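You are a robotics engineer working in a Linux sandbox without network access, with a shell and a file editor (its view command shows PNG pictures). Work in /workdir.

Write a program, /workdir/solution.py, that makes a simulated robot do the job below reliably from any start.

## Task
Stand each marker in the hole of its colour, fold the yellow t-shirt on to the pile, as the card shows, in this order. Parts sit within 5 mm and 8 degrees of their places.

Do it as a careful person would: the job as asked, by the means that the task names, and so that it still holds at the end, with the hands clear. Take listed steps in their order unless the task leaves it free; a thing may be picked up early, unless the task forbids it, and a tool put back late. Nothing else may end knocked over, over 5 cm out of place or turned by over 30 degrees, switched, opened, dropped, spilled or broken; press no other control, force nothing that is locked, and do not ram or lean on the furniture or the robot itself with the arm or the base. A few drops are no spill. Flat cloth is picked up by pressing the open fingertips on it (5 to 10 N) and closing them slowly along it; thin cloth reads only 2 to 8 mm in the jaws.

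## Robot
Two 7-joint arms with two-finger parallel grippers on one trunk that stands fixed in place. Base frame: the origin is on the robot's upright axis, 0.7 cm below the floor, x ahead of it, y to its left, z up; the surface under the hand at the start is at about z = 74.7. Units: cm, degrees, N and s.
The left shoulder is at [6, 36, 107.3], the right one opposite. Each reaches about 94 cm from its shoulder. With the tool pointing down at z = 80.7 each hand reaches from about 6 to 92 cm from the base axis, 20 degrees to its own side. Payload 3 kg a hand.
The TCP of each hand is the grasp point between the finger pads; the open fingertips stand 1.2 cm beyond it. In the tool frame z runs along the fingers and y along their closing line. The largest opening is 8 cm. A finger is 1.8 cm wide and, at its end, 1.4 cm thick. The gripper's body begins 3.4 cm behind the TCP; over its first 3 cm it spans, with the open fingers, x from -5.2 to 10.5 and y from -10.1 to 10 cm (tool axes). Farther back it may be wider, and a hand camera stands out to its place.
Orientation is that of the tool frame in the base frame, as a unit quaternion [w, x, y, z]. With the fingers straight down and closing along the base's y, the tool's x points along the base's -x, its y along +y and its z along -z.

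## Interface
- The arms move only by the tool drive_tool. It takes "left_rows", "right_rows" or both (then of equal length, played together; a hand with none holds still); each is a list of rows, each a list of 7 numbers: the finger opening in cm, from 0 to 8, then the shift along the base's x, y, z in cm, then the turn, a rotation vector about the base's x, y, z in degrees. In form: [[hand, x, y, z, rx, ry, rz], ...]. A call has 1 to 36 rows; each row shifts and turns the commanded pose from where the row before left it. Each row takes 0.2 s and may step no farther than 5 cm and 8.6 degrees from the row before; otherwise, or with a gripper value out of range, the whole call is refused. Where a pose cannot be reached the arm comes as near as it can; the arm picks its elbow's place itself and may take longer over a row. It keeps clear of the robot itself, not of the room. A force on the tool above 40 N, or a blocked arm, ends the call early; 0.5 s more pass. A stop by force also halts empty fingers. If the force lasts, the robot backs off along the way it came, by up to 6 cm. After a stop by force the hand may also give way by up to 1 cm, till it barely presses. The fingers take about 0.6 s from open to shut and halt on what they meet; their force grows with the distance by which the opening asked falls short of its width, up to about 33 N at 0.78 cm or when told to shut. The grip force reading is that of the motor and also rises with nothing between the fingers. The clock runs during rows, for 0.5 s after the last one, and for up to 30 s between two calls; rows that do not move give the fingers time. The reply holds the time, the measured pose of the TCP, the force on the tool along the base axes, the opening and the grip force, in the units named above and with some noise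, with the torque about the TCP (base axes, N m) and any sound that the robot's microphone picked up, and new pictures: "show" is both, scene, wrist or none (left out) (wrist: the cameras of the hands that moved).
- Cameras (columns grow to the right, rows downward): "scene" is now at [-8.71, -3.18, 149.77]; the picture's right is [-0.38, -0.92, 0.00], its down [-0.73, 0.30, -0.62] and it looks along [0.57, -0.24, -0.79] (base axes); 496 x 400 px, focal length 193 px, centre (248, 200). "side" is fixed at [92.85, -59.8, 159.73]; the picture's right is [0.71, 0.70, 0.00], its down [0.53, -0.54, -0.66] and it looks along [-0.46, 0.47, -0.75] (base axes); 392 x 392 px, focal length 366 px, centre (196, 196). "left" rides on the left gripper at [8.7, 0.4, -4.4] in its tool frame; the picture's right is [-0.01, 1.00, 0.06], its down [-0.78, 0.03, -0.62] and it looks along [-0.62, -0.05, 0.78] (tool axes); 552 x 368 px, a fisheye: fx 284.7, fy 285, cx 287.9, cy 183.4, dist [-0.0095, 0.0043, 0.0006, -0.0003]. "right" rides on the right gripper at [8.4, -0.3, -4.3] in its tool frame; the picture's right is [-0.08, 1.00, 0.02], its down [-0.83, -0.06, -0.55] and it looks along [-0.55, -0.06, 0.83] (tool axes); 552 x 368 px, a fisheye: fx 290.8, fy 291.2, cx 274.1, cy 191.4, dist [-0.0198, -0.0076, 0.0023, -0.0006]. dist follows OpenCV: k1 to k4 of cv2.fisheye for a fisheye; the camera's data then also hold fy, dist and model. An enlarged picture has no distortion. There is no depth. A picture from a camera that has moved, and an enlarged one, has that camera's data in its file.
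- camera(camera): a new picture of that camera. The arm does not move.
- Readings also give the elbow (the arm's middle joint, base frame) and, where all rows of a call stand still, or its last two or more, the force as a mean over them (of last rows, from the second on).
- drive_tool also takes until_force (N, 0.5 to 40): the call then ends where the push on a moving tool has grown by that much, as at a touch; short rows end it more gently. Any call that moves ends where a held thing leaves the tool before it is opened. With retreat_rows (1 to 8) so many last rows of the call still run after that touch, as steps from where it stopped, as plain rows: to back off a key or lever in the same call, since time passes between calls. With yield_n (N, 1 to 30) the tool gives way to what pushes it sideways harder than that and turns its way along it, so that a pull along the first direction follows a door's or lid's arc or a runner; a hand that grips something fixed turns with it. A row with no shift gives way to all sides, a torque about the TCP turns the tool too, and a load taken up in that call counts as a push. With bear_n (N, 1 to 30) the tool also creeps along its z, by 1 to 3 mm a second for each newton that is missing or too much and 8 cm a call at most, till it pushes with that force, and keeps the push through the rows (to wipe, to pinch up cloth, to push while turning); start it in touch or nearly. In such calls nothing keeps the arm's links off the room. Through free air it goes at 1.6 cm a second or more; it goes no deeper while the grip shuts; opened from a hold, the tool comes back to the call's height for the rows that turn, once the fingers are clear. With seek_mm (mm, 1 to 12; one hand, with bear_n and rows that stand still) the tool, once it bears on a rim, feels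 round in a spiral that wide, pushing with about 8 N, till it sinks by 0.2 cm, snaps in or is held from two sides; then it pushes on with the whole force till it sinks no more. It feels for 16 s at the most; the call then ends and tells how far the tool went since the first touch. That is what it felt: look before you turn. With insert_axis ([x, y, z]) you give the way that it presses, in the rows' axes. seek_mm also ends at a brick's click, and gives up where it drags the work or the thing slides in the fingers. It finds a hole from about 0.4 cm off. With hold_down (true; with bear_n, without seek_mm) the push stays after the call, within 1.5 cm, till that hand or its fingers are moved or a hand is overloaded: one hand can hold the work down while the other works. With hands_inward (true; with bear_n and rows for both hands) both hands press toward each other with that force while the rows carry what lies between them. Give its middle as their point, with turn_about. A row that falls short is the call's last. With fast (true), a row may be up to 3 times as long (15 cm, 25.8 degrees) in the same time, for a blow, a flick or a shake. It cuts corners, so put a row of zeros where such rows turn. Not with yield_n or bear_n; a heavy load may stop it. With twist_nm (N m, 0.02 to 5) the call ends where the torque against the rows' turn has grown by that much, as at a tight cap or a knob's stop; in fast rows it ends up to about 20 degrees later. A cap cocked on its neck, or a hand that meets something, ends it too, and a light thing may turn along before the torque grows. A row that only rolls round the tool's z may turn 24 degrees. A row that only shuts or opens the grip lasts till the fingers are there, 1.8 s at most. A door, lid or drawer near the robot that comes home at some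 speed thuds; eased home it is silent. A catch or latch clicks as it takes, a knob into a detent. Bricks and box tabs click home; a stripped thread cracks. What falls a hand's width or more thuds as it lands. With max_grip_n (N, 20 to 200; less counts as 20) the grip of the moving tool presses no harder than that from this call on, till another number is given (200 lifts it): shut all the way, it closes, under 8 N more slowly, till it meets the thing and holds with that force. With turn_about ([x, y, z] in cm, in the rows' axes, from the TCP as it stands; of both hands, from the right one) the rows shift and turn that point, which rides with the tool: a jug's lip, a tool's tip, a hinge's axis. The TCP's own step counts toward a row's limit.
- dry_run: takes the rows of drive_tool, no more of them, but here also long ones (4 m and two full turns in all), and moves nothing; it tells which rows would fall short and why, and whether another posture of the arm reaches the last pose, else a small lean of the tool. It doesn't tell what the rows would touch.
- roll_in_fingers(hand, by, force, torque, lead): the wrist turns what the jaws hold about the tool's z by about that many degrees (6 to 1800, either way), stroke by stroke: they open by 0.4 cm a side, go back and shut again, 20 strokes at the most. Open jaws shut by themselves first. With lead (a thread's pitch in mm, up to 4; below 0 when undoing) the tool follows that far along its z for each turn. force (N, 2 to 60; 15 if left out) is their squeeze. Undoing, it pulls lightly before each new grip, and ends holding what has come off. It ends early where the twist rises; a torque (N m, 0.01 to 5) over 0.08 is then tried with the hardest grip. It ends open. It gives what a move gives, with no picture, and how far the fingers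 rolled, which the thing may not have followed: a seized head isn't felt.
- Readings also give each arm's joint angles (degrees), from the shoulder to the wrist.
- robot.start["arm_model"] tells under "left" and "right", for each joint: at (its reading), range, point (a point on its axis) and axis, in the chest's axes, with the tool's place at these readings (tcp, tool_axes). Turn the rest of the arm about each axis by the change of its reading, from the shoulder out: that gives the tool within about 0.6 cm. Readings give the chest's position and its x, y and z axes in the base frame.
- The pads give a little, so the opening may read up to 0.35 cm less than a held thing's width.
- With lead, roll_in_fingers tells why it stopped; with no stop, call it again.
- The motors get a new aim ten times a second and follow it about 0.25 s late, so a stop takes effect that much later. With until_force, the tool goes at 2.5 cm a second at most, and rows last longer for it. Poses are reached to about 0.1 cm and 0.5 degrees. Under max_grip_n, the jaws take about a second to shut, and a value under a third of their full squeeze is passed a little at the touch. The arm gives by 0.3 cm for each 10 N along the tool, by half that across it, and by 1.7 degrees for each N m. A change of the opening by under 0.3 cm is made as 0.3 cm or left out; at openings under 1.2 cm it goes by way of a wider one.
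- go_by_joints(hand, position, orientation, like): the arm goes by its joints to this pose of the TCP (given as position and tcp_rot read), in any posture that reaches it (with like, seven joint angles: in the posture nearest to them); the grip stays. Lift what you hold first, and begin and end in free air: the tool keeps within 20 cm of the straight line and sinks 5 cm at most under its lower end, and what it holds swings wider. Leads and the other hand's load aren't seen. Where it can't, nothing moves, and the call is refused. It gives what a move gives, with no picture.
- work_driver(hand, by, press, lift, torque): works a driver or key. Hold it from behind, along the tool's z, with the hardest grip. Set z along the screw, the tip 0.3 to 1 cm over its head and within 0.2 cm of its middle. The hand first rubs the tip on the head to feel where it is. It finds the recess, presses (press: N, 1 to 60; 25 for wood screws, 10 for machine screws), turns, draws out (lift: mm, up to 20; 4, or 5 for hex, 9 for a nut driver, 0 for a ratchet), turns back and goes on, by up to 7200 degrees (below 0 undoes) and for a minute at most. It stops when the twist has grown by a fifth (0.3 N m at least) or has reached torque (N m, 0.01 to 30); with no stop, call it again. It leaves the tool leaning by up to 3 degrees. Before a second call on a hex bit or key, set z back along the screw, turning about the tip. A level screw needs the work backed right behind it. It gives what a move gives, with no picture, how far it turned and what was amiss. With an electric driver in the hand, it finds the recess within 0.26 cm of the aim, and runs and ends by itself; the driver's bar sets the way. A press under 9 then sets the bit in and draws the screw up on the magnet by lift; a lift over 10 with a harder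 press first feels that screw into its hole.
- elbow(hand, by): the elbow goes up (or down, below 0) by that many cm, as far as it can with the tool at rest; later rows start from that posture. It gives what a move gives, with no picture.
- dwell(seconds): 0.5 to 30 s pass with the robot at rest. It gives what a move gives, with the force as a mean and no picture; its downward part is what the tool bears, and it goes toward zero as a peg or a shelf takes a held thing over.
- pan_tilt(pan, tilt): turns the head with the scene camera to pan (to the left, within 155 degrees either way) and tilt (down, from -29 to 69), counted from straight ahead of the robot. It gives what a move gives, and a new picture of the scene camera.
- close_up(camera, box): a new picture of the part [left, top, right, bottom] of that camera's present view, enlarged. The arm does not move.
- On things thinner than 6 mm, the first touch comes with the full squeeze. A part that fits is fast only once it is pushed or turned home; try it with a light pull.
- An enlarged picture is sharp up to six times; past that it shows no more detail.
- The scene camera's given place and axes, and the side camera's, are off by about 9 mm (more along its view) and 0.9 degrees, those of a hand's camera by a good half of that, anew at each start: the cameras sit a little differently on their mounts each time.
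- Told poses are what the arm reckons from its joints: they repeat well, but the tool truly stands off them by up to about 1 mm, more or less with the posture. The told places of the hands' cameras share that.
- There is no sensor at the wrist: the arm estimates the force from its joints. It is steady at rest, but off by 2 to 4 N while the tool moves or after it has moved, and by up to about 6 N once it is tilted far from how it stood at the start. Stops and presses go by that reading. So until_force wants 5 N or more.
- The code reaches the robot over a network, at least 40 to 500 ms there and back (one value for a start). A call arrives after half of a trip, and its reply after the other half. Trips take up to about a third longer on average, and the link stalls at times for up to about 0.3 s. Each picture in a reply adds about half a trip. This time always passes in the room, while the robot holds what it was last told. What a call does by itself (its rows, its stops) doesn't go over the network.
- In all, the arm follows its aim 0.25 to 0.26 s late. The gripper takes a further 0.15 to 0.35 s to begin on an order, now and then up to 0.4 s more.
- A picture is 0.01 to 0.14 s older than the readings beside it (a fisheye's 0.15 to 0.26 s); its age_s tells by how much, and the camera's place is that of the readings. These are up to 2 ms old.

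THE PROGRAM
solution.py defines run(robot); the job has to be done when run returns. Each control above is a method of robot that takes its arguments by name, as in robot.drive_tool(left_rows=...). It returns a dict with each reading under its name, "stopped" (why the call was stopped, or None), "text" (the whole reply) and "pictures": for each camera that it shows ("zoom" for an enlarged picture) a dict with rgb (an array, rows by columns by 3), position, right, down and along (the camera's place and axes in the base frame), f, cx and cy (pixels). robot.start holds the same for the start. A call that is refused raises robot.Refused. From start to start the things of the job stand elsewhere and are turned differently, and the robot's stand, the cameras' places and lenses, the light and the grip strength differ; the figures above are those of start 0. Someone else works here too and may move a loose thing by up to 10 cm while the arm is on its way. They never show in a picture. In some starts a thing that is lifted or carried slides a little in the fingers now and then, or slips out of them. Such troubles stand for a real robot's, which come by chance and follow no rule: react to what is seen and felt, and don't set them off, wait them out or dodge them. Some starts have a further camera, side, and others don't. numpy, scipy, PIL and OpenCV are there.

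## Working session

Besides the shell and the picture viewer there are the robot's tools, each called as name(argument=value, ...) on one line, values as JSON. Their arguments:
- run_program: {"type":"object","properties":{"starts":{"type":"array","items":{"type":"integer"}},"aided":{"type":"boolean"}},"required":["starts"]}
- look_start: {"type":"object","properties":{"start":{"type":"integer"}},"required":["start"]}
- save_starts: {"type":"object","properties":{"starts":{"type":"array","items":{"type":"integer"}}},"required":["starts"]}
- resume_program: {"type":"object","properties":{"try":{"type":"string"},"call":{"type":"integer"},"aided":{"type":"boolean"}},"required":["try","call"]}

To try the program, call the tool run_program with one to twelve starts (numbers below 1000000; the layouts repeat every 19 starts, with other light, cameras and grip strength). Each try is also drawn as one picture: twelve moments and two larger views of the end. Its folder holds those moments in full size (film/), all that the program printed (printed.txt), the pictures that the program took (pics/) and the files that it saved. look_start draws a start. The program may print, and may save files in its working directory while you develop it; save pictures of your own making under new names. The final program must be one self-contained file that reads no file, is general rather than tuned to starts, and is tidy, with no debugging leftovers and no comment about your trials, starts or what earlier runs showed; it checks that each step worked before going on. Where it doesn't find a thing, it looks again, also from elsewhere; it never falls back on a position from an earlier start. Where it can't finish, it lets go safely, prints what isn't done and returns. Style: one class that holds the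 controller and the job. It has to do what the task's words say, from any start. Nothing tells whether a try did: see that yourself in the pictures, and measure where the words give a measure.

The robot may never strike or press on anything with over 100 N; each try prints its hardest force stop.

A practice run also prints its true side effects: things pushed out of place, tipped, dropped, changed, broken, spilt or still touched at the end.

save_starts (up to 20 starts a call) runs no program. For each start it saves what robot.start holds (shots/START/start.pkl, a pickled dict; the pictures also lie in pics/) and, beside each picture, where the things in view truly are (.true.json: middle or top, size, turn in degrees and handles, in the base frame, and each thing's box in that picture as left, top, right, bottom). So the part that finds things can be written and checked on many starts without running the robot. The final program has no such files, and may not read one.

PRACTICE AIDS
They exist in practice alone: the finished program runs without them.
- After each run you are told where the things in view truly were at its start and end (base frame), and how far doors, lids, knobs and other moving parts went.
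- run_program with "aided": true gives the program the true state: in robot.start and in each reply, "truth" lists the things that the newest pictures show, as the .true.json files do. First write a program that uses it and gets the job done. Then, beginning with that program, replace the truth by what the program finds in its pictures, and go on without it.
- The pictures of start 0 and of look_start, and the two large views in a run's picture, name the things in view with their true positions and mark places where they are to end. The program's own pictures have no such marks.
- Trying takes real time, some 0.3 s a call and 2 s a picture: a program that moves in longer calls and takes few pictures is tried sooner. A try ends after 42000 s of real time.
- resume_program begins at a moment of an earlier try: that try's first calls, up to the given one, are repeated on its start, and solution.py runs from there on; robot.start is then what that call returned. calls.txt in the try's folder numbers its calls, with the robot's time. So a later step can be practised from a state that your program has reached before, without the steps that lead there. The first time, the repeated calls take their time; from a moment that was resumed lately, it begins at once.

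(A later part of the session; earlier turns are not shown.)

```bash
cd /workdir && cat src/p0.py
```

```text
"""Stands three markers in their stand, then folds a t-shirt on to a pile.

Lengths are in cm and angles in degrees, in the robot's base frame. A hand's
pose is the vector (x, y, z, yaw, tilt, roll, finger opening); with all three
angles zero the fingers point down and close along y.
"""
from contextlib import suppress
from functools import partial
from types import SimpleNamespace

import cv2
import numpy as np
from scipy import ndimage, optimize
from scipy.spatial.transform import Rotation

HANDS = ("left", "right")
SIDE = {"left": 1, "right": -1}
COLOURS = ("red", "green", "blue")
UP = np.array([0.0, 0.0, 1.0])
TIP = 1.2                                # from the TCP to the fingertips
HAND_CAMERA = np.array([8.5, 0.0, -4.3])  # in the tool frame
PILE_HEIGHT = 4.6                        # with its board
STAND_HEIGHT = 4.7                       # with its board
MARKER_TILT = 30                         # lean of the hand that takes a marker


# ---------------------------------------------------------------- geometry

def unit(v):
    v = np.asarray(v, float)
    return v / (np.linalg.norm(v, axis=-1, keepdims=True) + 1e-12)


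def norm(v):
    return np.linalg.norm(v, axis=-1)


def heading(angle):
    return np.array([np.cos(np.radians(angle)), np.sin(np.radians(angle))])


def bearing(v):
    return float(np.degrees(np.arctan2(v[1], v[0])))


def axes(angle):
    """Rows: the direction of that angle and the direction to its left."""
    return np.array([heading(angle), heading(angle + 90)])


def near(angle, wanted, period=360):
    """The equivalent of an angle that lies nearest to the wanted one."""
    return wanted + (angle - wanted + period / 2) % period - period / 2


def excess(value, limit):
    return np.maximum(value - limit, 0)


def at(xy, z):
    xy = np.asarray(xy, float)[..., :2]
    return np.concatenate([xy, np.full(xy.shape[:-1] + (1,), z)], -1)


def pose(point, yaw=0.0, tilt=0.0, roll=0.0, grip=0.0):
    return np.array([*point, yaw, tilt, roll, grip], float)


def tool_axes(angles):
    turn = Rotation.from_euler("ZYX", angles, degrees=True)
    return turn.as_matrix() * [-1, 1, -1]


def box_points(along, across, step=1.0):
    a = np.linspace(*along, int(np.ptp(along) / step) + 2)
    b = np.linspace(*across, int(np.ptp(across) / step) + 2)
    return np.stack(np.meshgrid(a, b), -1).reshape(-1, 2)


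# ----------------------------------------------------------------- cameras

def camera_axes(cam):
    return np.array([cam["right"], cam["down"], cam["along"]], float)


def fisheye_factor(cam, angle):
    return 1 + sum(k * angle ** (2 * i + 2) for i, k in enumerate(cam["dist"]))


def project(cam, points):
    local = (np.asarray(points, float) - cam["position"]) @ camera_axes(cam).T
    x, y, z = np.moveaxis(local, -1, 0)
    if cam.get("model") == "fisheye":
        radius = np.hypot(x, y) + 1e-9
        angle = np.arctan2(radius, z)
        scale = angle * fisheye_factor(cam, angle) / radius
    else:
        scale = 1 / np.maximum(z, 1e-3)
    return np.stack([cam["cx"] - 0.5 + cam["f"] * x * scale,
                     cam["cy"] - 0.5 + cam.get("fy", cam["f"]) * y * scale], -1)


def rays(cam, pixels):
    pixels = np.asarray(pixels, float)
    x = (pixels[..., 0] + 0.5 - cam["cx"]) / cam["f"]
    y = (pixels[..., 1] + 0.5 - cam["cy"]) / cam.get("fy", cam["f"])
    z = np.ones_like(x)
    if cam.get("model") == "fisheye":
        angle = radius = np.hypot(x, y) + 1e-9
        for _ in range(6):
            angle = radius / fisheye_factor(cam, angle)
        x, y, z = x * np.sin(angle) / radius, y * np.sin(angle) / radius, np.cos(angle)
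    return unit(np.stack([x, y, z], -1) @ camera_axes(cam))


def to_height(cam, points, z):
    """Slides points along their lines of sight to the height z."""
    sight = np.asarray(points, float) - cam["position"]
    return cam["position"] + sight * ((z - cam["position"][2]) / sight[..., 2])[..., None]


def remounted(cam, error):
    """A camera corrected by a turn (rad) and a shift in its own axes."""
    old = camera_axes(cam)
    new = Rotation.from_rotvec(error[:3]).as_matrix().T @ old
    return dict(cam, position=np.asarray(cam["position"], float) + error[3:] @ old,
                right=new[0], down=new[1], along=new[2])


def triangulate(cams, pixels, seen):
    """Points nearest to their rays, and the angles by which the rays miss."""
    origin = np.array([c["position"] for c in cams])[:, None]
    sight = np.array([rays(c, p) for c, p in zip(cams, pixels)])
    across = (np.eye(3) - sight[..., None] * sight[..., None, :]) * seen[..., None, None]
    points = np.linalg.solve(across.sum(0), (across @ origin[..., None]).sum(0))[..., 0]
    miss = (across @ unit(points - origin)[..., None])[..., 0]
    return points, miss


# ---------------------------------------------------------------- pictures

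def plane(centre, up, left, half, res):
    """A grid of points on a plane, laid out like a picture."""
    a = np.arange(half[0], -half[0], -res)[:, None, None]
    b = np.arange(half[1], -half[1], -res)[None, :, None]
    return np.asarray(centre, float) + a * np.asarray(up) + b * np.asarray(left)


def level_plane(centre, z, half, res, angle=0.0):
    return plane(at(centre, z), *at(axes(angle), 0), half, res)


def grid_points(grid, pixels):
    steps = np.array([grid[0, 1] - grid[0, 0], grid[1, 0] - grid[0, 0]])
    return grid[0, 0] + np.asarray(pixels, float) @ steps


def grid_pixels(grid, points):
    steps = np.array([grid[0, 1] - grid[0, 0], grid[1, 0] - grid[0, 0]])[:, :2]
    return (np.asarray(points)[..., :2] - grid[0, 0, :2]) @ np.linalg.inv(steps)


def grid_values(grid, image, points):
    columns, rows = np.moveaxis(grid_pixels(grid, points), -1, 0)
    return ndimage.map_coordinates(np.asarray(image, float), [rows, columns], order=1, mode="nearest")


def sample(cam, grid):
    """The picture as it would look painted on the points of a grid."""
    pixels = project(cam, grid).astype(np.float32)
    return cv2.remap(np.ascontiguousarray(cam["rgb"], np.uint8), pixels, None, cv2.INTER_LINEAR)


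def log_colours(image, blur=1.0):
    smooth = cv2.GaussianBlur(image.astype(np.float32), (0, 0), blur)
    return np.moveaxis(np.log(smooth + 4), -1, 0)


def white_gains(image):
    """The gains that take a gross colour cast out of a camera's pictures; a mild one is left."""
    dimmest = image.min(-1)
    low, high = np.percentile(dimmest, [93, 99])
    white = np.median(np.log(image[(low <= dimmest) & (dimmest <= high)] + 4.0), 0)
    return np.exp((white.mean() - white) * (np.ptp(white) > 0.5))


def yellowness(image):
    r, g, b = log_colours(image)
    return (r + g) / 2 - b, r - g


def colour_mask(image, colour):
    """Where a marker's colour is at least half as strong as at its strongest."""
    r, g, b = log_colours(image, 0.7)
    score, plain, least = {
        "red": (np.minimum(r - g, r - b) - 0.3 * np.maximum(g - b, 0), 0.15, 0.38),
        "green": (np.minimum(g - r, g - b), -0.08, 0.07),
        "blue": (np.minimum(b - r, 1.5 * (b - g)), 0.05, 0.2)}[colour]
    strongest = cv2.erode(score, np.ones((5, 5), np.uint8)).max()
    return (score > max(least, plain + 0.45 * (strongest - plain))) & (image.max(-1) > 18)


def pile_mask(r, g, b, share):
    """Where a picture is at least half as blue as it is at that percentile."""
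    blue = np.minimum(b - r, 2 * (g - r))
    return blue > max(0.08, np.percentile(blue, share) / 2)


def blobs(mask, least=1):
    """The connected parts of a mask, the largest first."""
    labels, _ = ndimage.label(mask)
    sizes = np.bincount(labels.ravel())[1:]
    return [labels == i + 1 for i in np.argsort(-sizes)[:12] if sizes[i] >= least]


def morph(mask, operation, radius):
    disc = cv2.getStructuringElement(cv2.MORPH_ELLIPSE, (2 * radius + 1,) * 2)
    return cv2.morphologyEx(mask.astype(np.uint8), operation, disc) > 0


def hull_of(mask):
    hull = cv2.convexHull(np.argwhere(mask)[:, ::-1].astype(np.int32))
    return cv2.fillConvexPoly(np.zeros(mask.shape, np.uint8), hull, 1) > 0


def signed_distance(mask, res):
    """The distance to a mask's edge, positive inside it."""
    inside = cv2.distanceTransform(mask.astype(np.uint8), cv2.DIST_L2, 5)
    outside = cv2.distanceTransform((~mask).astype(np.uint8), cv2.DIST_L2, 5)
    return np.clip(np.where(mask, inside - 0.5, 0.5 - outside) * res, -200, 200)


def track_features(cams, grid, patch=11, reach=34):
    """Pixels at which several pictures show the same spots near a plane."""
    views = []
    for cam in cams:
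        grey = log_colours(sample(cam, grid), 1.2).mean(0)
        views.append(grey - cv2.GaussianBlur(grey, (0, 0), 10))
    edge = patch + reach
    inner = np.zeros(views[0].shape, np.uint8)
    inner[edge:-edge, edge:-edge] = 1
    spots = cv2.goodFeaturesToTrack(views[0], 90, 0.004, 11, mask=inner, blockSize=7)
    spots = np.zeros((0, 2), int) if spots is None else spots[:, 0].astype(int)
    found = np.tile(spots.astype(float), (len(cams), 1, 1))
    seen = np.zeros(found.shape[:2])
    seen[0] = 1
    for n, (x, y) in enumerate(spots):
        template = views[0][y - patch:y + patch + 1, x - patch:x + patch + 1]
        for k in range(1, len(cams)):
            window = views[k][y - edge:y + edge + 1, x - edge:x + edge + 1]
            score = cv2.matchTemplate(window, template, cv2.TM_CCOEFF_NORMED)
            _, best, _, (u, v) = cv2.minMaxLoc(score[1:-1, 1:-1])
            lines = np.array([score[v + 1, u:u + 3], score[v:v + 3, u + 1]])
            fine = lines @ [0.5, 0, -0.5] / np.minimum(lines @ [1, -2, 1], -1e-6)
            found[k, n] += np.array([u, v]) + 1 - reach + np.clip(fine, -1, 1)
            seen[k, n] = best > 0.86
    keep = seen.sum(0) >= 3
    pixels = np.array([project(c, grid_points(grid, f)) for c, f in zip(cams, found)])
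    return pixels[:, keep], seen[:, keep]


def bar_of(grid, mask):
    """A marker among the blobs of its colour: its foot and its cap end.

    The white band splits it into a long part (the cap) and a short one.
    """
    cell = norm(grid[0, 1] - grid[0, 0]) ** 2
    parts = [grid[b] for b in blobs(morph(mask, cv2.MORPH_CLOSE, 2), 1.0 / cell)]
    for i, cap in enumerate(parts):
        for foot in parts[i + 1:]:
            both = np.concatenate([cap, foot])
            middle = both.mean(0)
            _, spread, directions = np.linalg.svd(both - middle, full_matrices=False)
            axis = directions[0] * np.sign(directions[0] @ (cap.mean(0) - middle))
            low, high = np.percentile((both - middle) @ axis, [0.3, 99.7])
            if 8 < high - low < 15.5 and spread[1] / np.sqrt(len(both)) < 0.75:
                return np.array([middle + low * axis, middle + high * axis])
    return None
```

```bash
cd /workdir && cat src/p2.py; sed -n 244,284p src/p4.py
```

```text
class Job:
    """The controller and the job."""

    def __init__(self, robot):
        self.robot = robot
        self.now = dict(robot.start)
        self.aim = {h: pose(np.zeros(3), grip=self.gap(h)) for h in HANDS}
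        for hand in HANDS:
            self.aim[hand] = self.measured(hand)
        self.gains = {name: white_gains(cam["rgb"]) for name, cam in robot.start["pictures"].items()}
        self.mount = {}
        self.table = 74.2
        self.tones = self.dropped_at = self.pile_home = None
        self.misses = 0
        self.chance = np.random.default_rng(0)

    # -------------------------------------------------------------- moving

    def gap(self, hand):
        return float(np.clip(self.now[hand + "_finger_gap"], 0, 8))

    def measured(self, hand):
        w, x, y, z = self.now[hand + "_tcp_rot"]
        turn = Rotation.from_quat([x, y, z, w]).as_matrix() * [-1, 1, -1]
        yaw, tilt, roll = Rotation.from_matrix(turn).as_euler("ZYX", degrees=True)
        aim = self.aim[hand]
        return pose(self.now[hand + "_position"], near(yaw, aim[3]), tilt, roll, aim[6])

    def changed(self, hand, shift=(0, 0, 0), **parts):
        """The hand's present aim, shifted and with some of its parts replaced."""
        new = self.aim[hand].copy()
        new[:3] += shift
        for name, value in parts.items():
            new[("x", "y", "z", "yaw", "tilt", "roll", "grip").index(name)] = value
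        return new

    def move(self, ways, step=4.8, rest=0, skips=4, **options):
        """Drives one hand or both through lists of poses, in step with each other.

        step is the longest shift in a row: one number, or one for each pose.
        Rows that are out of reach on the way are skipped, a few times at most.
        Returns whether the hands came to the last poses.
        """
        ways = {h: np.atleast_2d(w) for h, w in ways.items()}
        track = {h: [self.aim[h]] for h in ways}
        legs = len(next(iter(ways.values())))
        for i, longest in enumerate(np.broadcast_to(step, legs)):
            change = {h: ways[h][i] - track[h][-1] for h in ways}
            count = max(max(norm(c[:3]) / longest, abs(c[6]) / longest / 1.5,
                            np.hypot(abs(c[3]) + abs(c[5]), c[4]) / 8) for c in change.values())
            for hand in ways:
                rows = max(1, int(np.ceil(count - 1e-6)))
                track[hand] += list(np.linspace(track[hand][-1], ways[hand][i], rows + 1)[1:])
        track = {h: np.array(t + t[-1:] * rest) for h, t in track.items()}
        rows = {}
        for hand in ways:
            part = track[hand][:37]
            turns = Rotation.from_euler("ZYX", part[:, 3:6], degrees=True)
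            rows[hand + "_rows"] = np.column_stack([
                np.clip(part[1:, 6], 0, 8), np.diff(part[:, :3], axis=0),
                (turns[1:] * turns[:-1].inv()).as_rotvec(degrees=True)]).tolist()
        self.now.update(self.robot.drive_tool(**rows, **options))
        self.aim.update({h: t[:37][-1].copy() for h, t in track.items()})
        stopped, pressing = bool(self.now["stopped"]), "bear_n" in options
        arrived = all(self.is_at(h, self.aim[h]) for h in ways)
        if stopped or pressing or not arrived:
            self.aim.update({h: self.measured(h) for h in ways})
        onward = 37
        if not (arrived or pressing):
            onward = 3 + int(sum(norm((t[:37] - self.measured(h))[:, :6]) for h, t in track.items()).argmin())
            skips -= 1
            if skips >= 0 and "the other arm" in self.now["text"]:
                self.raise_elbows()
        if not stopped and skips >= 0 and len(next(iter(track.values()))) > onward:
            return self.move({h: t[onward:] for h, t in track.items()}, np.max(step), 0, skips, **options)
        return not stopped and (arrived or pressing)

    def raise_elbows(self):
        for hand in HANDS:
            if abs(self.now[hand + "_joint angles"][2]) > 15:
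                with suppress(self.robot.Refused):
                    self.now.update(self.robot.elbow(hand=hand, by=15))

    def is_at(self, hand, goal):
        off = self.measured(hand) - goal
        return norm(off[:3]) < 1.0 and np.abs(off[3:6]).max() < 5

    def trim(self, goals, within=0.12):
        """Removes what is left between the measured poses and the goals."""
        for _ in range(3):
            off = {h: g - self.measured(h) for h, g in goals.items()}
            if all(norm(o[:3]) < within and np.abs(o[3:6]).max() < 1.2 for o in off.values()):
                break
            if any(norm(o[:3]) > 4 for o in off.values()):
                return False
            for hand in goals:
                self.aim[hand] = self.measured(hand)
            if not self.move(goals, step=2, rest=1):
                return False
        return all(norm((g - self.measured(h))[:3]) < 3 * within for h, g in goals.items())

    def travel(self, goals, clear=17.0, **options):
        """Goes to the goals by way of a height at which nothing stands."""
        ways = {}
        for hand, goal in goals.items():
            if norm((self.measured(hand) - self.aim[hand])[:3]) > 0.25:
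                self.aim[hand][:3] = self.measured(hand)[:3]
            up, over = self.aim[hand].copy(), np.array(goal)
            up[2], over[2] = (max(z, self.table + clear) for z in (up[2], over[2]))
            ways[hand] = [up, over, goal + pose(min(3.2, over[2] - goal[2]) * UP), goal]
        return self.move(ways, step=(4.8, 4.8, 3.5, 0.8), **options)

    def parked(self, hand):
        return pose([30, 48 * SIDE[hand], 120], grip=8)

    def lift(self, hand):
        return self.aim[hand][2] > self.table + 16 or self.move(
            {hand: reaching(hand, self.changed(hand, z=self.table + 20))}, skips=1)

    def park(self, *hands):
        """Takes hands out of the head camera's sight; one that is hemmed in goes last."""
        goals = {h: self.parked(h) for h in hands or HANDS}
        goals = {h: g for h, g in goals.items() if norm(g - self.aim[h]) > 1}
        if goals:
            self.travel(goals, skips=0)
        hemmed_in = [h for h in goals if not self.lift(h)]
        for hand in sorted(goals, key=hemmed_in.count):
            self.lift(hand)
            twist = (np.abs(self.now[hand + "_joint angles"])[[0, 2, 4]] * [1, 3, 1]).max()
            if (twist > 45 or not self.is_at(hand, goals[hand])) and not self.unwind(hand, goals[hand]):
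                self.travel({hand: goals[hand]})

    def unwind(self, hand, goal):
        """Goes to a pose in free air by the joints, into a posture with the elbow up."""
        x, y, z, w = Rotation.from_matrix(tool_axes(goal[3:6])).as_quat()
        wrist = goal[:3] - 20 * tool_axes(goal[3:6])[:, 2]
        swing = -SIDE[hand] * bearing(wrist[:2] - [6, 36 * SIDE[hand]])
        spin = swing + SIDE[hand] * goal[3]
        bend = goal[4] * np.sin(np.radians(spin))
        easy = [swing, 10, 0, 115, float(bend), 70, float(np.clip(spin - 0.4 * bend, -200, 110))]
        try:
            self.now.update(self.robot.go_by_joints(
                hand=hand, position=goal[:3].tolist(), orientation=[w, x, y, z], like=easy))
        except self.robot.Refused:
            return False
        self.aim[hand][:6] = goal[:6]
        self.aim[hand] = self.measured(hand)
        return self.is_at(hand, goal)

    # ------------------------------------------------------------- looking

    def corrected(self, name, cam):
        """A picture of that camera, freed of the camera's cast and mounting error."""
        return dict(remounted(cam, self.mount[name]), rgb=np.clip(cam["rgb"] * self.gains[name], 0, 255).astype(np.uint8))

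    def hand_picture(self, hand):
        return self.corrected(hand, self.robot.camera(camera=hand)["pictures"][hand])

    def head_picture(self, points):
        """An enlarged picture of the head camera that holds all these points."""
        size = np.array(self.head["rgb"].shape[1::-1], float)
        pixels = project(remounted(self.head, self.mount["scene"]), np.reshape(points, (-1, 3)))
        low, high = pixels.min(0), pixels.max(0)
        half = size / 2 * np.clip(((high - low) / size).max(), 1 / 7, 1)
        middle = np.clip((low + high) / 2, half, size - half)
        box = np.round([*(middle - half), *(middle + half)]).astype(int).tolist()
        return self.corrected("scene", self.robot.close_up(camera="scene", box=box)["pictures"]["zoom"])

    def head_picture_of(self, centre, half):
        return self.head_picture(centre + half * at(np.vstack([np.eye(2), -np.eye(2)]), 0))

    def viewpoint(self, target, distance, yaw, tilt):
        """The pose from which a hand's camera sees the target clear of the fingers."""
        sight = np.array([-np.sin(np.radians(27)), 0, np.cos(np.radians(27))])
        point = target - tool_axes([yaw, tilt, 0]) @ (HAND_CAMERA + distance * sight)
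        return pose(point, yaw, tilt, grip=8)

    def find_boards(self):
        """Rough places of the pile and of the markers' board."""
        for pan, tilt in ((0, 48), (-20, 52), (20, 52), (0, 38)):
            self.head = self.robot.pan_tilt(pan=pan, tilt=tilt)["pictures"]["scene"]
            grid = level_plane((55, 0), self.table + 2, (30, 85), 0.4)
            r, g, b = log_colours(sample(self.corrected("scene", self.head), grid), 0.5)
            blue = blobs(pile_mask(r, g, b, 98.5), 500)
            if not blue:
                continue
            pile = grid[ndimage.binary_fill_holes(blue[0])].mean(0)
            score = (norm(grid - pile) > 40).astype(float)
            for tint, share, size, power in ((np.minimum(g - r, g - b), 99.9, 70, 0.3),
                                             (np.minimum(b - r, 2 * (b - g)), 99.9, 70, 0.3), (b - g, 96, 45, 1.0)):
                tint = tint - ndimage.median_filter(tint[::4, ::4], 31).repeat(4, 0).repeat(4, 1)[:len(r), :r.shape[1]]
                mask = tint > np.percentile(tint[norm(grid - pile) > 25], share)
                score *= ndimage.uniform_filter(mask.astype(float), size).clip(0) ** power
            if score.max() > 0.005:
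                score = ndimage.gaussian_filter(score, 5)
                return pile[:2], grid.reshape(-1, 3)[score.argmax(), :2] + [3, 0]
        raise RuntimeError("the pile and the markers' board are not to be seen")

    def survey(self):
        """Looks at both boards from several sides, to learn how the cameras sit."""
        self.park()
        self.mount = {name: np.zeros(6) for name in HANDS + ("scene",)}
        self.pile_spot, self.board_spot = self.find_boards()
        spots = {"left": at(self.pile_spot, self.table + 4), "right": at(self.board_spot, self.table + 1)}
        from_head = {h: self.head_picture_of(spots[h], 21) for h in HANDS}
        views = {h: [] for h in HANDS}
        for yaw, tilt in ((0, 32), (-65, 10), (0, -8), (80, -5), (130, 25)):
            goals = {h: self.viewpoint(spots[h], 34, -SIDE[h] * yaw, tilt) for h in HANDS}
            self.move(goals, rest=3)
            for hand in HANDS:
                views[hand].append((hand, self.hand_picture(hand)))
        self.calibrate({h: views[h] + [("scene", from_head[h])] for h in HANDS}, spots)
        self.park()
        self.map_table()
        self.feel_table()

    def calibrate(self, views, spots):
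        """Finds the mounting errors with which all pictures agree, above all on the stand's holes, and places these."""
        names, groups = list(self.mount), [views[h] for h in ("left", "right", "right")]
        spread = np.tile([0.01, 0.01, 0.01, 0.5, 0.5, 0.5], 3)
        tracks = [track_features([c for _, c in views[h]], level_plane(spots[h], spots[h][2], (22, 20), 0.1)) for h in HANDS]
        if min(seen.shape[1] for _, seen in tracks) < 6:
            raise RuntimeError("the cameras do not show the same things")
        tracks.append(self.track_rings([c for _, c in views["right"]]))

        def solve(errors):
            mount = dict(zip(names, (errors * spread).reshape(3, 6)))
            return [triangulate([remounted(c, mount[n]) for n, c in group], *track) for group, track in zip(groups, tracks)]

        def misfit(errors, weights):
            return np.concatenate([(miss * w[:, None]).ravel() / 0.003 for (_, miss), w in zip(solve(errors), weights)] + [errors])

        errors = np.zeros(18)
        for limit in (0.03, 0.015, 0.008, 0.005, 0.004, 0.004):
            weights = [trust * np.exp(-(norm(miss).max(0) / limit / trust) ** 2) for trust, (_, miss) in zip((1, 1, 3), solve(errors))]
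            errors = optimize.least_squares(misfit, errors, args=(weights,), max_nfev=4).x
        if weights[2].max() < 1:
            raise RuntimeError("the pictures do not agree on where the stand is")
        self.mount = dict(zip(names, (errors * spread).reshape(3, 6)))
        holes = solve(errors)[2][0]
        top = np.average(holes[:, 2], weights=weights[2])
        self.holes, self.table = dict(zip(COLOURS, at(holes, top))), top - STAND_HEIGHT

    def inland(self, points):
        """How far points lie beyond the table's near edge."""
        return (points[..., :2] - self.table_edge) @ heading(self.table_angle)

    def map_table(self):
        """Maps the bare top of the table, and the room that the shirt has on it."""
        middle = (self.pile_spot + self.board_spot) / 2
        grid = level_plane((55, middle[1] - 15), self.table, (42, 68), 0.4)
        cam = self.head_picture(at([[30, middle[1] + 48], [30, middle[1] - 72], [90, middle[1]],
                                    [16, middle[1]]], self.table))
        image = sample(cam, grid)
        g = log_colours(image)[1]
        yellow, red = yellowness(image)
        between = (np.abs(grid[..., 0] - 57) < 18) & (np.abs(grid[..., 1] - middle[1]) < 24)
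        yellow, red = yellow - np.median(yellow[between]), red - np.median(red[between])

        best = (-np.inf, None, None)
        starts = at(np.column_stack([np.arange(16, 42, 0.3), np.zeros(87)]), 0)[:, None, :2]
        for angle in np.arange(-14, 14.1, 0.5):
            ahead, along = axes(angle)
            lines = starts + np.arange(-24, 28)[:, None] * along
            drop = grid_values(grid, g, lines + 0.8 * ahead) - grid_values(grid, g, lines - 0.8 * ahead)
            drop = np.percentile(drop, 25, axis=1)
            drop *= np.median(grid_values(grid, g, lines + 2 * ahead), axis=1) > np.median(g[between]) - 0.6
            if drop.max() > best[0]:
                best = (drop.max(), angle, starts[drop.argmax(), 0])
        _, self.table_angle, self.table_edge = best
        on_top = self.inland(grid) > 0

        bare = (yellow > -0.17) & (yellow < 0.16) & (np.abs(red) < 0.1)
        self.bare = morph(morph(bare, cv2.MORPH_CLOSE, 1), cv2.MORPH_OPEN, 3) & on_top
        from_board, from_pile = (norm(grid[..., :2] - spot) for spot in (self.board_spot, self.pile_spot))
        self.board, self.tall = np.zeros_like(on_top), np.zeros_like(on_top)
        for board in blobs(morph(yellow < -0.17, cv2.MORPH_OPEN, 2) & on_top & (from_board < 18), 500)[:1]:
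            self.board = hull_of(board)
        strokes = cv2.morphologyEx(log_colours(image, 0.5)[1], cv2.MORPH_BLACKHAT, np.ones((9, 9), np.uint8)) > 0.15
        strokes &= (grid[..., 0] > 72) & (from_board > 22) & (from_pile > 20) & morph(yellow < 0.1, cv2.MORPH_ERODE, 2)
        for text in blobs(morph(morph(strokes, cv2.MORPH_CLOSE, 7), cv2.MORPH_OPEN, 1), 150):
            self.tall |= morph(hull_of(text), cv2.MORPH_DILATE, 4)
        self.map_grid, self.on_top = grid, on_top

    def feel_table(self):
        """Finds the table's height with the fingertips."""
        grid = self.map_grid
        cost = norm(grid[..., :2] - (self.board_spot + [0, -22])) + 100 * (signed_distance(self.bare, 0.4) < 11)
        spot = grid.reshape(-1, 3)[cost.argmin()]
        self.travel({"right": pose(at(spot, self.table + TIP + 1.5), grip=3)}, rest=2)
        self.move({"right": self.changed("right", -4.5 * UP)}, step=0.15, until_force=6)
        if not self.now["stopped"]:
            raise RuntimeError("the table is not where the cameras show it")
        self.move({"right": self.aim["right"]}, rest=6, bear_n=6)
        self.table = self.measured("right")[2] - TIP
        self.park("right")
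                self.move({hand: above}, skips=0)
                self.unwind(hand, above)
                self.travel({hand: grasp})
        return all(norm((g - self.aim[h])[:2]) < 1 and self.aim[h][2] - g[2] < 2.5 for h, g in grasps.items())

    def pinch(self, grasps):
        """Presses the open fingers on the cloth and shuts them; lets go unless all hold."""
        if not all(self.can_pinch(h, g) for h, g in grasps.items()):
            return False
        if self.come_to(grasps) and self.gather(grasps):
            return True
        self.let_go(grasps)
        return False

    def gather(self, hands):
        """Closes the pressed fingers slowly along the cloth; a hand that stays empty tries once more, wider."""
        openings = {h: self.aim[h][6] for h in hands}
        for again in (False, True):
            if again:
                self.move({h: [self.changed(h, UP), self.changed(h, UP, grip=o), self.changed(h, 0.3 * UP, grip=o)]
                           for h, o in openings.items()}, step=1)
            drop = max(self.aim[h][2] - self.table - TIP - grid_values(self.map_grid, self.heights, [self.aim[h]])[0]
                       for h in openings)
            rest = int(np.clip(3.2 + 3 * drop, 4, 14))
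            ways = {h: [self.aim[h]] * rest + [self.changed(h, grip=grip) for grip in (*np.linspace(o, 1.3, 5)[1:], 0)]
                    for h, o in openings.items()}
            if not self.move(ways, bear_n=7) or max(self.gap(h) for h in ways) > 1.2:
                self.move({h: self.changed(h, grip=0) for h in ways})
            openings = {h: min(o + 1.6, 8) for h, o in openings.items() if not self.holds([h])}
            if not openings:
                return True
        return False

    def carry(self, way, step=3.5):
        """Takes the cloth through a list of poses of one hand or both."""
        arrived = self.move({h: [goals[h] for goals in way] for h in way[0]}, step=step)
        if not self.holds(way[0]):
            raise RuntimeError("the t-shirt slipped out of the fingers")
        if not arrived and max(norm((g - self.aim[h])[:3]) for h, g in way[-1].items()) > 3:
            raise RuntimeError("the hands could not carry the t-shirt all the way")
```

```bash
cd /workdir && cat src/p5.py
```

```text
    # -------------------------------------------------------------- folding

    def fold_over(self, grasps, outward, travel, rise, low, lean):
        """Lifts a pinched edge high, sets it down farther in, leaning with it, and lets go."""
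        def held(inward, heights, lean, tilt=None):
            goals = {}
            for (hand, grasp), back, height in zip(grasps.items(), np.broadcast_to(inward, 2), np.broadcast_to(heights, 2)):
                point = at(grasp[:2] - back * heading(outward), self.table + TIP + height)
                goals[hand] = turned(pose(point, grasp[3], grasp[4] if tilt is None else tilt), lean * at(heading(outward - 90), 0))
            return self.feasible(goals)

        apart = lean_apart(self.span())
        self.carry([held(0.3, 1.5, 0), held(np.minimum(np.subtract(rise, 0.5), travel), rise, 0, apart),
                    held(travel, low, lean, apart)], step=2.8)
        self.let_go(grasps, -3 * heading(outward))

    def side_grasps(self, seen, body, side, more):
        """Pinches that scoop up a side of the shirt: the left hand's by the hem, the right hand's at the sleeve."""
        frame, outward = axes(body.angle) * [[1], [side]], body.angle + 90 * side
        along, across = ((seen.outline - body.middle) @ frame.T).T
        hem = np.median(along[(along > 10) & (across > 6) & (across < 13)])
        backs = np.array([2.6, 4, 5.5, 7.5, 10])
        points = [edge_point(seen.outline, body.middle + [hem - back, 15] @ frame, outward, 0.7 + more) for back in backs]
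        turns = side * np.array([0, -20, 20, -40, 40, -65, 65, -90, 90])
        grasps = {"left": self.grasp_pose("left", points, body.angle - 180 + turns[:5], 3 + more, costs=backs)[1]}
        options = []
        for inset in (0.9 + more, 2.8, 4.2, 5.6):
            points = np.array([edge_point(seen.outline, body.middle + [a, 18] @ frame, outward, inset) for a in range(-13, -3)])
            along, across = ((points - body.middle) @ frame.T).T
            costs = 2 * np.abs(along + 11) - across + inset + 10 * excess(2, grid_values(self.map_grid, self.room, points))
            options.append(self.grasp_pose("right", points, body.angle + turns[:4 if inset < 2.5 else 9], 3 + more, costs=costs))
        return dict(grasps, right=min(options, key=lambda option: option[0])[1])

    def fold_side(self, seen, body, side, line):
        """Folds a side over the back, that far from the middle line; the hem end is made a little narrower."""
        for misses in range(3):
            grasps = self.side_grasps(seen, body, side, 0.4 * misses)
            if self.pinch(grasps):
                out = np.array([side * (grasps[h][:2] - body.middle) @ heading(body.angle + 90) for h in HANDS])
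                flap = out - [self.pile.width / 2 + 0.3, line]
                return self.fold_over(grasps, body.angle + 90 * side, 2 * flap - 0.4, flap + [3.5, 0.7 + 0.3 * side],
                                      [2.6, 3.3 - 0.3 * side], 30)
            seen = self.look_at_shirt()
            body = followed(body, seen.outline, side)
        raise RuntimeError("a side of the t-shirt could not be pinched")

    def fold_sides(self, seen, body):
        """Folds both sides in, evenly about the collar; the second sleeve has to go over the first."""
        half, collar = self.pile.width / 2 + 0.6, 0.8 * collar_offset(seen.outline, body)
        self.fold_side(seen, body, 1, half + collar)
        seen = self.look_at_shirt(0.8)
        self.fold_side(seen, followed(body, seen.outline, -1), -1, half - collar - 0.8)

    def look_at_strip(self, strip):
        """The shirt with its sides folded in, and its box; the sleeves stand too high for the head camera's slant."""
        seen = self.shirt_from_above(strip.middle, 1.2, "right", strip.angle - 90, 46)
        return seen, box_around(seen.outline, strip.angle)

    def tuck_in(self, strip):
        """Folds in what sticks out of the strip's sides."""
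        for tucks_left in range(3, -1, -1):
            seen, strip = self.look_at_strip(strip)
            collar = strip.middle + [-strip.length / 2, collar_offset(seen.outline, strip)] @ axes(strip.angle)
            spine = bearing(waist(seen.outline, strip, 6) - collar)
            along, across = ((seen.outline - collar) @ axes(spine).T).T
            out = np.abs(across) - self.pile.width / 2 - 0.4
            for side in (1, -1):
                lower = (side * across > 4) & (along > 24) & (along < along.max() - 3)
                out[lower] -= min(np.percentile(out[lower], 30), 0)
            tip, beyond = out.argmax(), max(out.max(), np.ptp(across) - self.pile.width - 0.4)
            if beyond < 1.8 or not tucks_left:
                break
            outward = spine + 90 * np.sign(across[tip])
            options = [(*self.grasp_pose(hand, seen.outline[tip] - 1.2 * heading(outward),
                                         outward + np.array([90, -90, 60, -60, 120, -120]), 3.6), hand) for hand in HANDS]
            _, grasp, hand = min(options, key=lambda option: option[0])
            if self.pinch({hand: grasp}):
                travel = abs(across[tip]) - 4.5
                try:
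                    self.fold_over({hand: grasp}, outward, travel, travel / 2 + 2, 3.2, 25)
                except RuntimeError:
                    self.let_go([hand])
        if beyond > 3.5 or strip.length < 38:
            raise RuntimeError("the sides of the t-shirt are not folded in")
        return seen, strip

    def fold_hem_up(self, seen, strip):
        """Lays the strip's hem on its shoulders with both hands; returns the box of the packet."""
        for misses in range(3):
            frame = axes(strip.angle)
            corners = {h: strip.middle + [strip.length / 2, (corner - strip.middle) @ frame[1]] @ frame
                       for h, corner in end_corners(seen.outline, strip.angle).items()}
            grasps = self.corner_grasps(seen, corners, 3.8 + 0.6 * misses, 1.2 + 0.6 * misses)
            if self.pinch(grasps):
                points, shoulders = np.array([grasps[h][:2] for h in HANDS]), waist(seen.outline, strip, -11)
                flap = (points - strip.middle) @ frame[0] + strip.length / 2 - self.pile.length - 0.3
                self.fold_over(grasps, bearing(points.mean(0) - shoulders), 2 * flap, flap - 2, 3.2, 15)
                return box_around(self.shirt_from_above(shoulders, 1.5).outline, strip.angle)
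            seen, strip = self.look_at_strip(strip)
        raise RuntimeError("the hem could not be pinched")

    def make_packet(self):
        self.park()
        self.free_fingers()
        seen, body = self.spread_shirt()
        self.fold_sides(seen, body)
        packet = self.fold_hem_up(*self.tuck_in(body))
        if abs(packet.length - self.pile.length) > 3.5 or abs(packet.width - self.pile.width) > 3:
            raise RuntimeError("the folded t-shirt is not of the pile's size")
        return packet

    # ---------------------------------------------------------- on the pile

    def laying(self, back, width):
        """The hands' way that turns the hanging packet over and ends that far back on the pile.

        The more the right hand has to lean out, the later the packet touches down, so it is aimed farther on.
        """
        def way(middle):
            return [self.both_hands(abreast(middle + (along - back) * heading(angle), angle, width), angle, PILE_HEIGHT + height, lead)
                    for along, height, lead in ((21, 26, 10), (21, 22.5, 10), (16.5, 18.5, 12), (5, 8, 18), (0, 3.0, 18))]

        angle = self.pile.angle
        lean = tool_axes(way(self.pile.middle)[1]["right"][3:6])[:2, 2] @ heading(angle)
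        return way(self.pile.middle + excess(lean, 0.25) * np.array([4, -2.8]) @ axes(angle))

    def handy_pile_place(self, packet):
        """A place for the pile, few and short strokes away, at which both hands reach over it."""
        strokes = np.array([(along, across) for along in (0, *range(-24, -3)) for across in (0, *range(-28, -3))])
        places = self.pile.middle + strokes @ axes(self.pile.angle)
        cost = 2 * (strokes != 0).sum(1) + norm(strokes) / 8
        farthest = at(places + [13, -8] @ axes(self.pile.angle), self.table + PILE_HEIGHT + 24)
        reach = norm(farthest - shoulder("right"))
        cost += 0.3 * excess(reach, 82) + 2 * excess(reach, 88.5)
        board = places[:, None] + box_points((-13.5, 13.5), (-11, 11), 4) @ axes(self.pile.angle)
        along, across = np.moveaxis(np.abs((board - packet.middle) @ axes(packet.angle).T), -1, 0)
        apart = np.maximum(along - packet.length / 2, across - packet.width / 2).min(1)
        free = grid_values(self.map_grid, signed_distance(self.on_top & ~self.tall, 0.4), board).min(1)
        cost += strokes.any(1) * (1.5 + excess(6, apart) ** 2 / 3 + 3 * excess(1, free)
                                  + 0.3 * excess(42, norm(places - shoulder("left")[:2])))
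        return places[cost.argmin()]

    def stroke(self, start, shift, angle):
        """How the left hand slides the pile's board by a shift in the axes of that angle, and at what cost.

        The open fingertips push an edge of the board; only toward the collar the shut ones draw it by a corner.
        """
        drawn, turn = shift[0] > 0, 0 if shift[0] else -90 * np.sign(shift[1])
        end, askew = start + shift @ axes(angle), self.pile.angle - angle
        spot = self.pile.bare_corner if drawn else (self.pile.rims[turn] + 0.5) * heading(turn)
        line = [start + (spot + 2 * heading(turn) * (not drawn)) @ axes(self.pile.angle), end + spot @ axes(angle)]
        options = []
        for tilt, cost in ((-20, 0.5), (36, 1.0 * drawn), (-10, 3), (-4, 5)):
            yaws = near(angle + turn + 180 * (tilt < 0), easy_yaw("left", line[1])) + np.array([askew, 0])
            tool = tool_axes([yaws[1], tilt, 0])
            shape = HAND_SHAPE @ tool.T
            points = at(line, self.table + 1.4 - shape[:, 2].min())
            stretch = stretch_of("left", points, tool[:, 2])
            cost += (excess(32, stretch) + 2 * excess(stretch, 68) + excess(np.abs(yaws - easy_yaw("left", points)), 145)).sum()
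            cost += 20 * grid_values(self.map_grid, self.tall, points[:, None] + shape).max()
            options.append(SimpleNamespace(cost=cost, drawn=drawn, away=heading(angle + turn), end=end,
                                           poses=[pose(p, yaw, tilt, grip=0 if drawn else 8) for p, yaw in zip(points, yaws)]))
        return min(options, key=lambda option: option.cost)

    def slide_board(self, middle, angle):
        """Makes the first of the strokes, in their easier order, that take the pile to a place; returns where it leads."""
        ahead, left = (middle - self.pile.middle) @ axes(angle).T
        slant = ahead * (ahead > 0.9) * self.pile.bare_corner[1] / self.pile.bare_corner[0]
        shifts = [np.array(s) for s in ((ahead, slant), (0, left - slant)) if norm(s) > 0.9] or [np.array([-0.5, 0])]
        routes = [[self.stroke(self.pile.middle, shift, angle)] for shift in shifts]
        if len(shifts) == 2:
            for route, shift in zip(routes, shifts[::-1]):
                route.append(self.stroke(route[0].end, shift, angle))
        stroke = min(routes, key=lambda route: (route[0].cost > 7, sum(stroke.cost for stroke in route)))[0]
        start, end = stroke.poses
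        if self.come_to({"left": start}):
            if not stroke.drawn:
                way = np.array([start, end, end, end + pose(at(stroke.away, 0))]) - pose(1.15 * UP)
                self.move({"left": way}, step=(0.3, 0.9, 0.9, 0.9), until_force=15)
            else:
                self.move({"left": start - pose(1.3 * UP)}, step=0.12, until_force=8)
                end[2] = self.aim["left"][2]
                if 0.3 < start[2] - end[2] < 1.15:
                    self.move({"left": np.array([self.aim["left"], end]) - pose(0.6 * UP)}, step=(0.2, 0.9), rest=1)
                else:   # the fingers came down on the pile, or beside the board
                    self.pile.bare_corner += 0.6 * np.sign(0.7 + end[2] - start[2])
            self.move({"left": [self.changed("left", UP), self.changed("left", at(1.5 * stroke.away, 7))]}, step=1.5)
        return stroke.end

    def slide_pile(self, middle, angle, within=1.3):
        """Slides the pile to a place, following the picture on its top."""
        def view(cam, centre, half, angle):
            grid = level_plane(centre, self.table + PILE_HEIGHT + 1, (half, half), 0.2, angle)
            return grid, np.dstack(yellowness(sample(cam, grid)))

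        def follow(spot):
            cam, matches = self.from_above(spot), []
            for turn in angle + np.arange(-40, 41, 2):
                grid, seen = view(cam, spot, 20 + norm(spot - self.pile.middle), turn)
                _, score, _, corner = cv2.minMaxLoc(cv2.matchTemplate(seen, top, cv2.TM_CCOEFF_NORMED))
                matches.append((score, turn, grid_points(grid, np.add(corner, len(top) / 2))[:2]))
            _, self.pile.angle, self.pile.middle = max(matches, key=lambda match: match[0])
            self.pile_spot = self.pile.middle
            return norm(spot - self.pile.middle) < 3

        top = view(self.from_above(self.pile.middle), self.pile.middle, 12, self.pile.angle)[1]
        for more in np.arange(0, 1.5, 0.2):
            off = max(norm(middle - self.pile.middle), abs(angle - self.pile.angle) / 6)
            if off > within + more and not follow(self.slide_board(middle, angle)):
                follow(self.pile.middle)
        self.map_room()

    def take_packet(self, packet):
        """Pinches the packet's fold and lifts it till it hangs; returns how far from its middle and how wide it is held."""
        for misses in range(3):
            packet = box_around(self.shirt_from_above(packet.middle, 1.5).outline, packet.angle)
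            out, width = packet.length / 2 - 1.7 - 0.5 * misses, max(packet.width - 4.4, 12.4)
            fold = packet.middle + out * heading(packet.angle)
            grasps = self.paired_grasps(abreast(fold, packet.angle, width), packet.angle, 4.4)
            if self.pinch({h: g + pose(0.3 * UP, roll=-10 * SIDE[h]) for h, g in grasps.items()}):
                self.carry([self.both_hands(abreast(fold - back * heading(packet.angle), part * packet.angle, width),
                                            part * packet.angle, height, lead)
                            for back, part, height, lead in ((0.5, 1, 4, -10), (6, 1, 16, 0), (7, 0.85, 22, 0), (7, 0.5, 31, 0))], step=3)
                return out - 0.9, width + 0.5
        raise RuntimeError("the folded t-shirt could not be pinched")

    def lay_on_pile(self, packet):
        """Turns the packet over on to the pile, which is first slid within reach if need be."""
        self.look_at_pile()
        place = self.handy_pile_place(packet)
        if norm(place - self.pile.middle) > 1:
            self.slide_pile(place, self.pile.angle, within=2)
            self.look_at_pile()
        way = self.laying(*self.take_packet(packet))
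        self.carry(way[:1] * 3, step=3)
        self.carry(way[1:], step=2.5)
        self.let_go(HANDS, -2.5 * heading(self.pile.angle))

    def pat(self, edge):
        """Pushes a side of the shirt in, a little past the pile's edge, with the sides of the open fingertips."""
        beside = np.clip(edge.where - 4.5 * np.sign(edge.where), 6 - edge.span / 2, edge.span / 2 - 6)
        points = [at(self.pile.middle + [edge.half + out, beside] @ axes(edge.outward), self.table + PILE_HEIGHT + TIP + up)
                  for out, up in ((edge.most + 2.6, -0.4), (1.0, -0.4), (-0.3, 0.1))]
        cost, hand, yaw, tilt = min((self.pinch_cost(hand, points[0], yaw, tilt, hindered=0), hand, yaw, tilt)
                                    for hand in HANDS for yaw, tilt in ((edge.outward, 11), (edge.outward + 180, -11)))
        start, *push = (pose(p, near(yaw, easy_yaw(hand, points[0])), tilt, grip=8) for p in points)
        self.park(HANDS[hand == "left"])
        if cost < 12 and self.come_to({hand: start}):
            self.move({hand: push + push[::-1] + [start]}, step=0.6)
        self.park("right")

    def square_up(self, slack):
        """Pats the shirt on to the pile's edges; returns what is not neat about it, allowing that much more."""
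        for pats_left in range(3, -1, -1):
            seen = self.shirt_from_above(self.pile.middle, PILE_HEIGHT + 1.4)
            collar, left, fold, right = edges = edges_beyond(seen.outline, self.pile)
            edge = max(edges if collar.most > 1.6 else edges[1:], key=lambda e: e.most)
            if not (pats_left and 1.2 < edge.most < 4):
                break
            self.pat(edge)
        box = box_around(seen.outline, self.pile.angle)
        picture = (seen.grid[seen.picture][:, :2] - box.middle) @ heading(box.angle + 90)
        flaws = {
            "does not show its picture in the middle": not seen.face_up or abs(picture.mean()) > 1.7 + slack,
            "is not of the pile's size": max(abs(collar.most + fold.most), abs(left.most + right.most)) > 1.9 + slack,
            "is not on the pile's edges": max(abs(e.most) for e in edges) > 1.8 + slack,
            "is not square": abs(box.angle - self.pile.angle) > 7 or seen.area < 0.86 * box.length * box.width,
            "has a part that sticks out": max(e.most - e.main for e in edges_beyond(seen.outline, box)[1:]) > 1.25 + slack / 2}
        return [f"the t-shirt {flaw}" for flaw, found in flaws.items() if found]

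    def clear_pile(self):
        """Takes the shirt off the pile, pinching it where it lies thickest, and lays it on the table."""
        for _ in range(3):
            with suppress(RuntimeError):
                cam = self.from_above(self.pile.middle)
                grid = level_plane(self.pile.middle, self.table + PILE_HEIGHT + 1, (28, 36), 0.2)
                seen = self.shirt_in(cam, grid, self.tones_in(cam, grid))
                top = self.pile.middle + box_points((-10, 10), (-8, 8)) @ axes(self.pile.angle)
                if seen is None or grid_values(grid, seen.mask, top).mean() < 0.02:
                    return
                spot = grid.reshape(-1, 3)[signed_distance(seen.mask, 0.2).argmax()]
                grasp = self.cleared(pose(at(spot, self.table), -90, grip=4)) + pose(2 * UP)
                if self.come_to({"left": grasp}) and self.gather(["left"]):
                    self.carry([{"left": reaching("left", self.changed("left", z=self.table + 45))}], step=2.5)
                    self.trail_down("left", self.hang_from("left", self.middle))
            self.put_down()

    def fold_shirt(self):
        """Folds the shirt on to the pile, anew if it does not lie neatly; returns what is not done."""
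        if not self.pile_home:
            self.look_at_pile()
        for tries_left in range(5, -1, -1):
            slack = 0.5 - 0.1 * tries_left
            try:
                self.look_at_pile()
                self.lay_on_pile(self.make_packet())
                undone = self.square_up(slack + 0.8 * self.pile_astray())
            except Exception as trouble:
                undone = [f"the t-shirt is not folded on to the pile: {trouble}"]
                self.put_down()
            if undone and tries_left:
                self.clear_pile()
            if self.pile_astray():
                self.slide_pile(*self.pile_home)
                if not undone and (undone := self.square_up(slack)) and tries_left:
                    self.clear_pile()
            if not undone:
                break
        return undone + ["the pile is not back in its place"] * self.pile_astray(4.5)

    # -------------------------------------------------------------- the job

    def attempt(self, step, let_go, failure):
        """Runs a step, anew after letting go if it breaks off; returns what is not done."""
        for _ in range(3):
            try:
                return step() or []
            except Exception as trouble:
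                undone = [f"{failure}: {trouble}"]
                with suppress(Exception):
                    let_go()
        return undone

    def run(self):
        markers = partial(self.attempt, self.stand_markers, self.lay_marker_down, "the markers do not all stand")
        undone = self.attempt(self.survey, self.park, "the markers do not stand") or markers()
        if undone:
            undone.append("the t-shirt is not folded")
        else:
            undone = self.attempt(self.fold_shirt, self.put_down, "the t-shirt is not on the pile in its place") + markers()
        with suppress(self.robot.Refused):
            self.park()
        print("Not done: " + "; ".join(undone) if undone else "Done.")


def run(robot):
    Job(robot).run()
```

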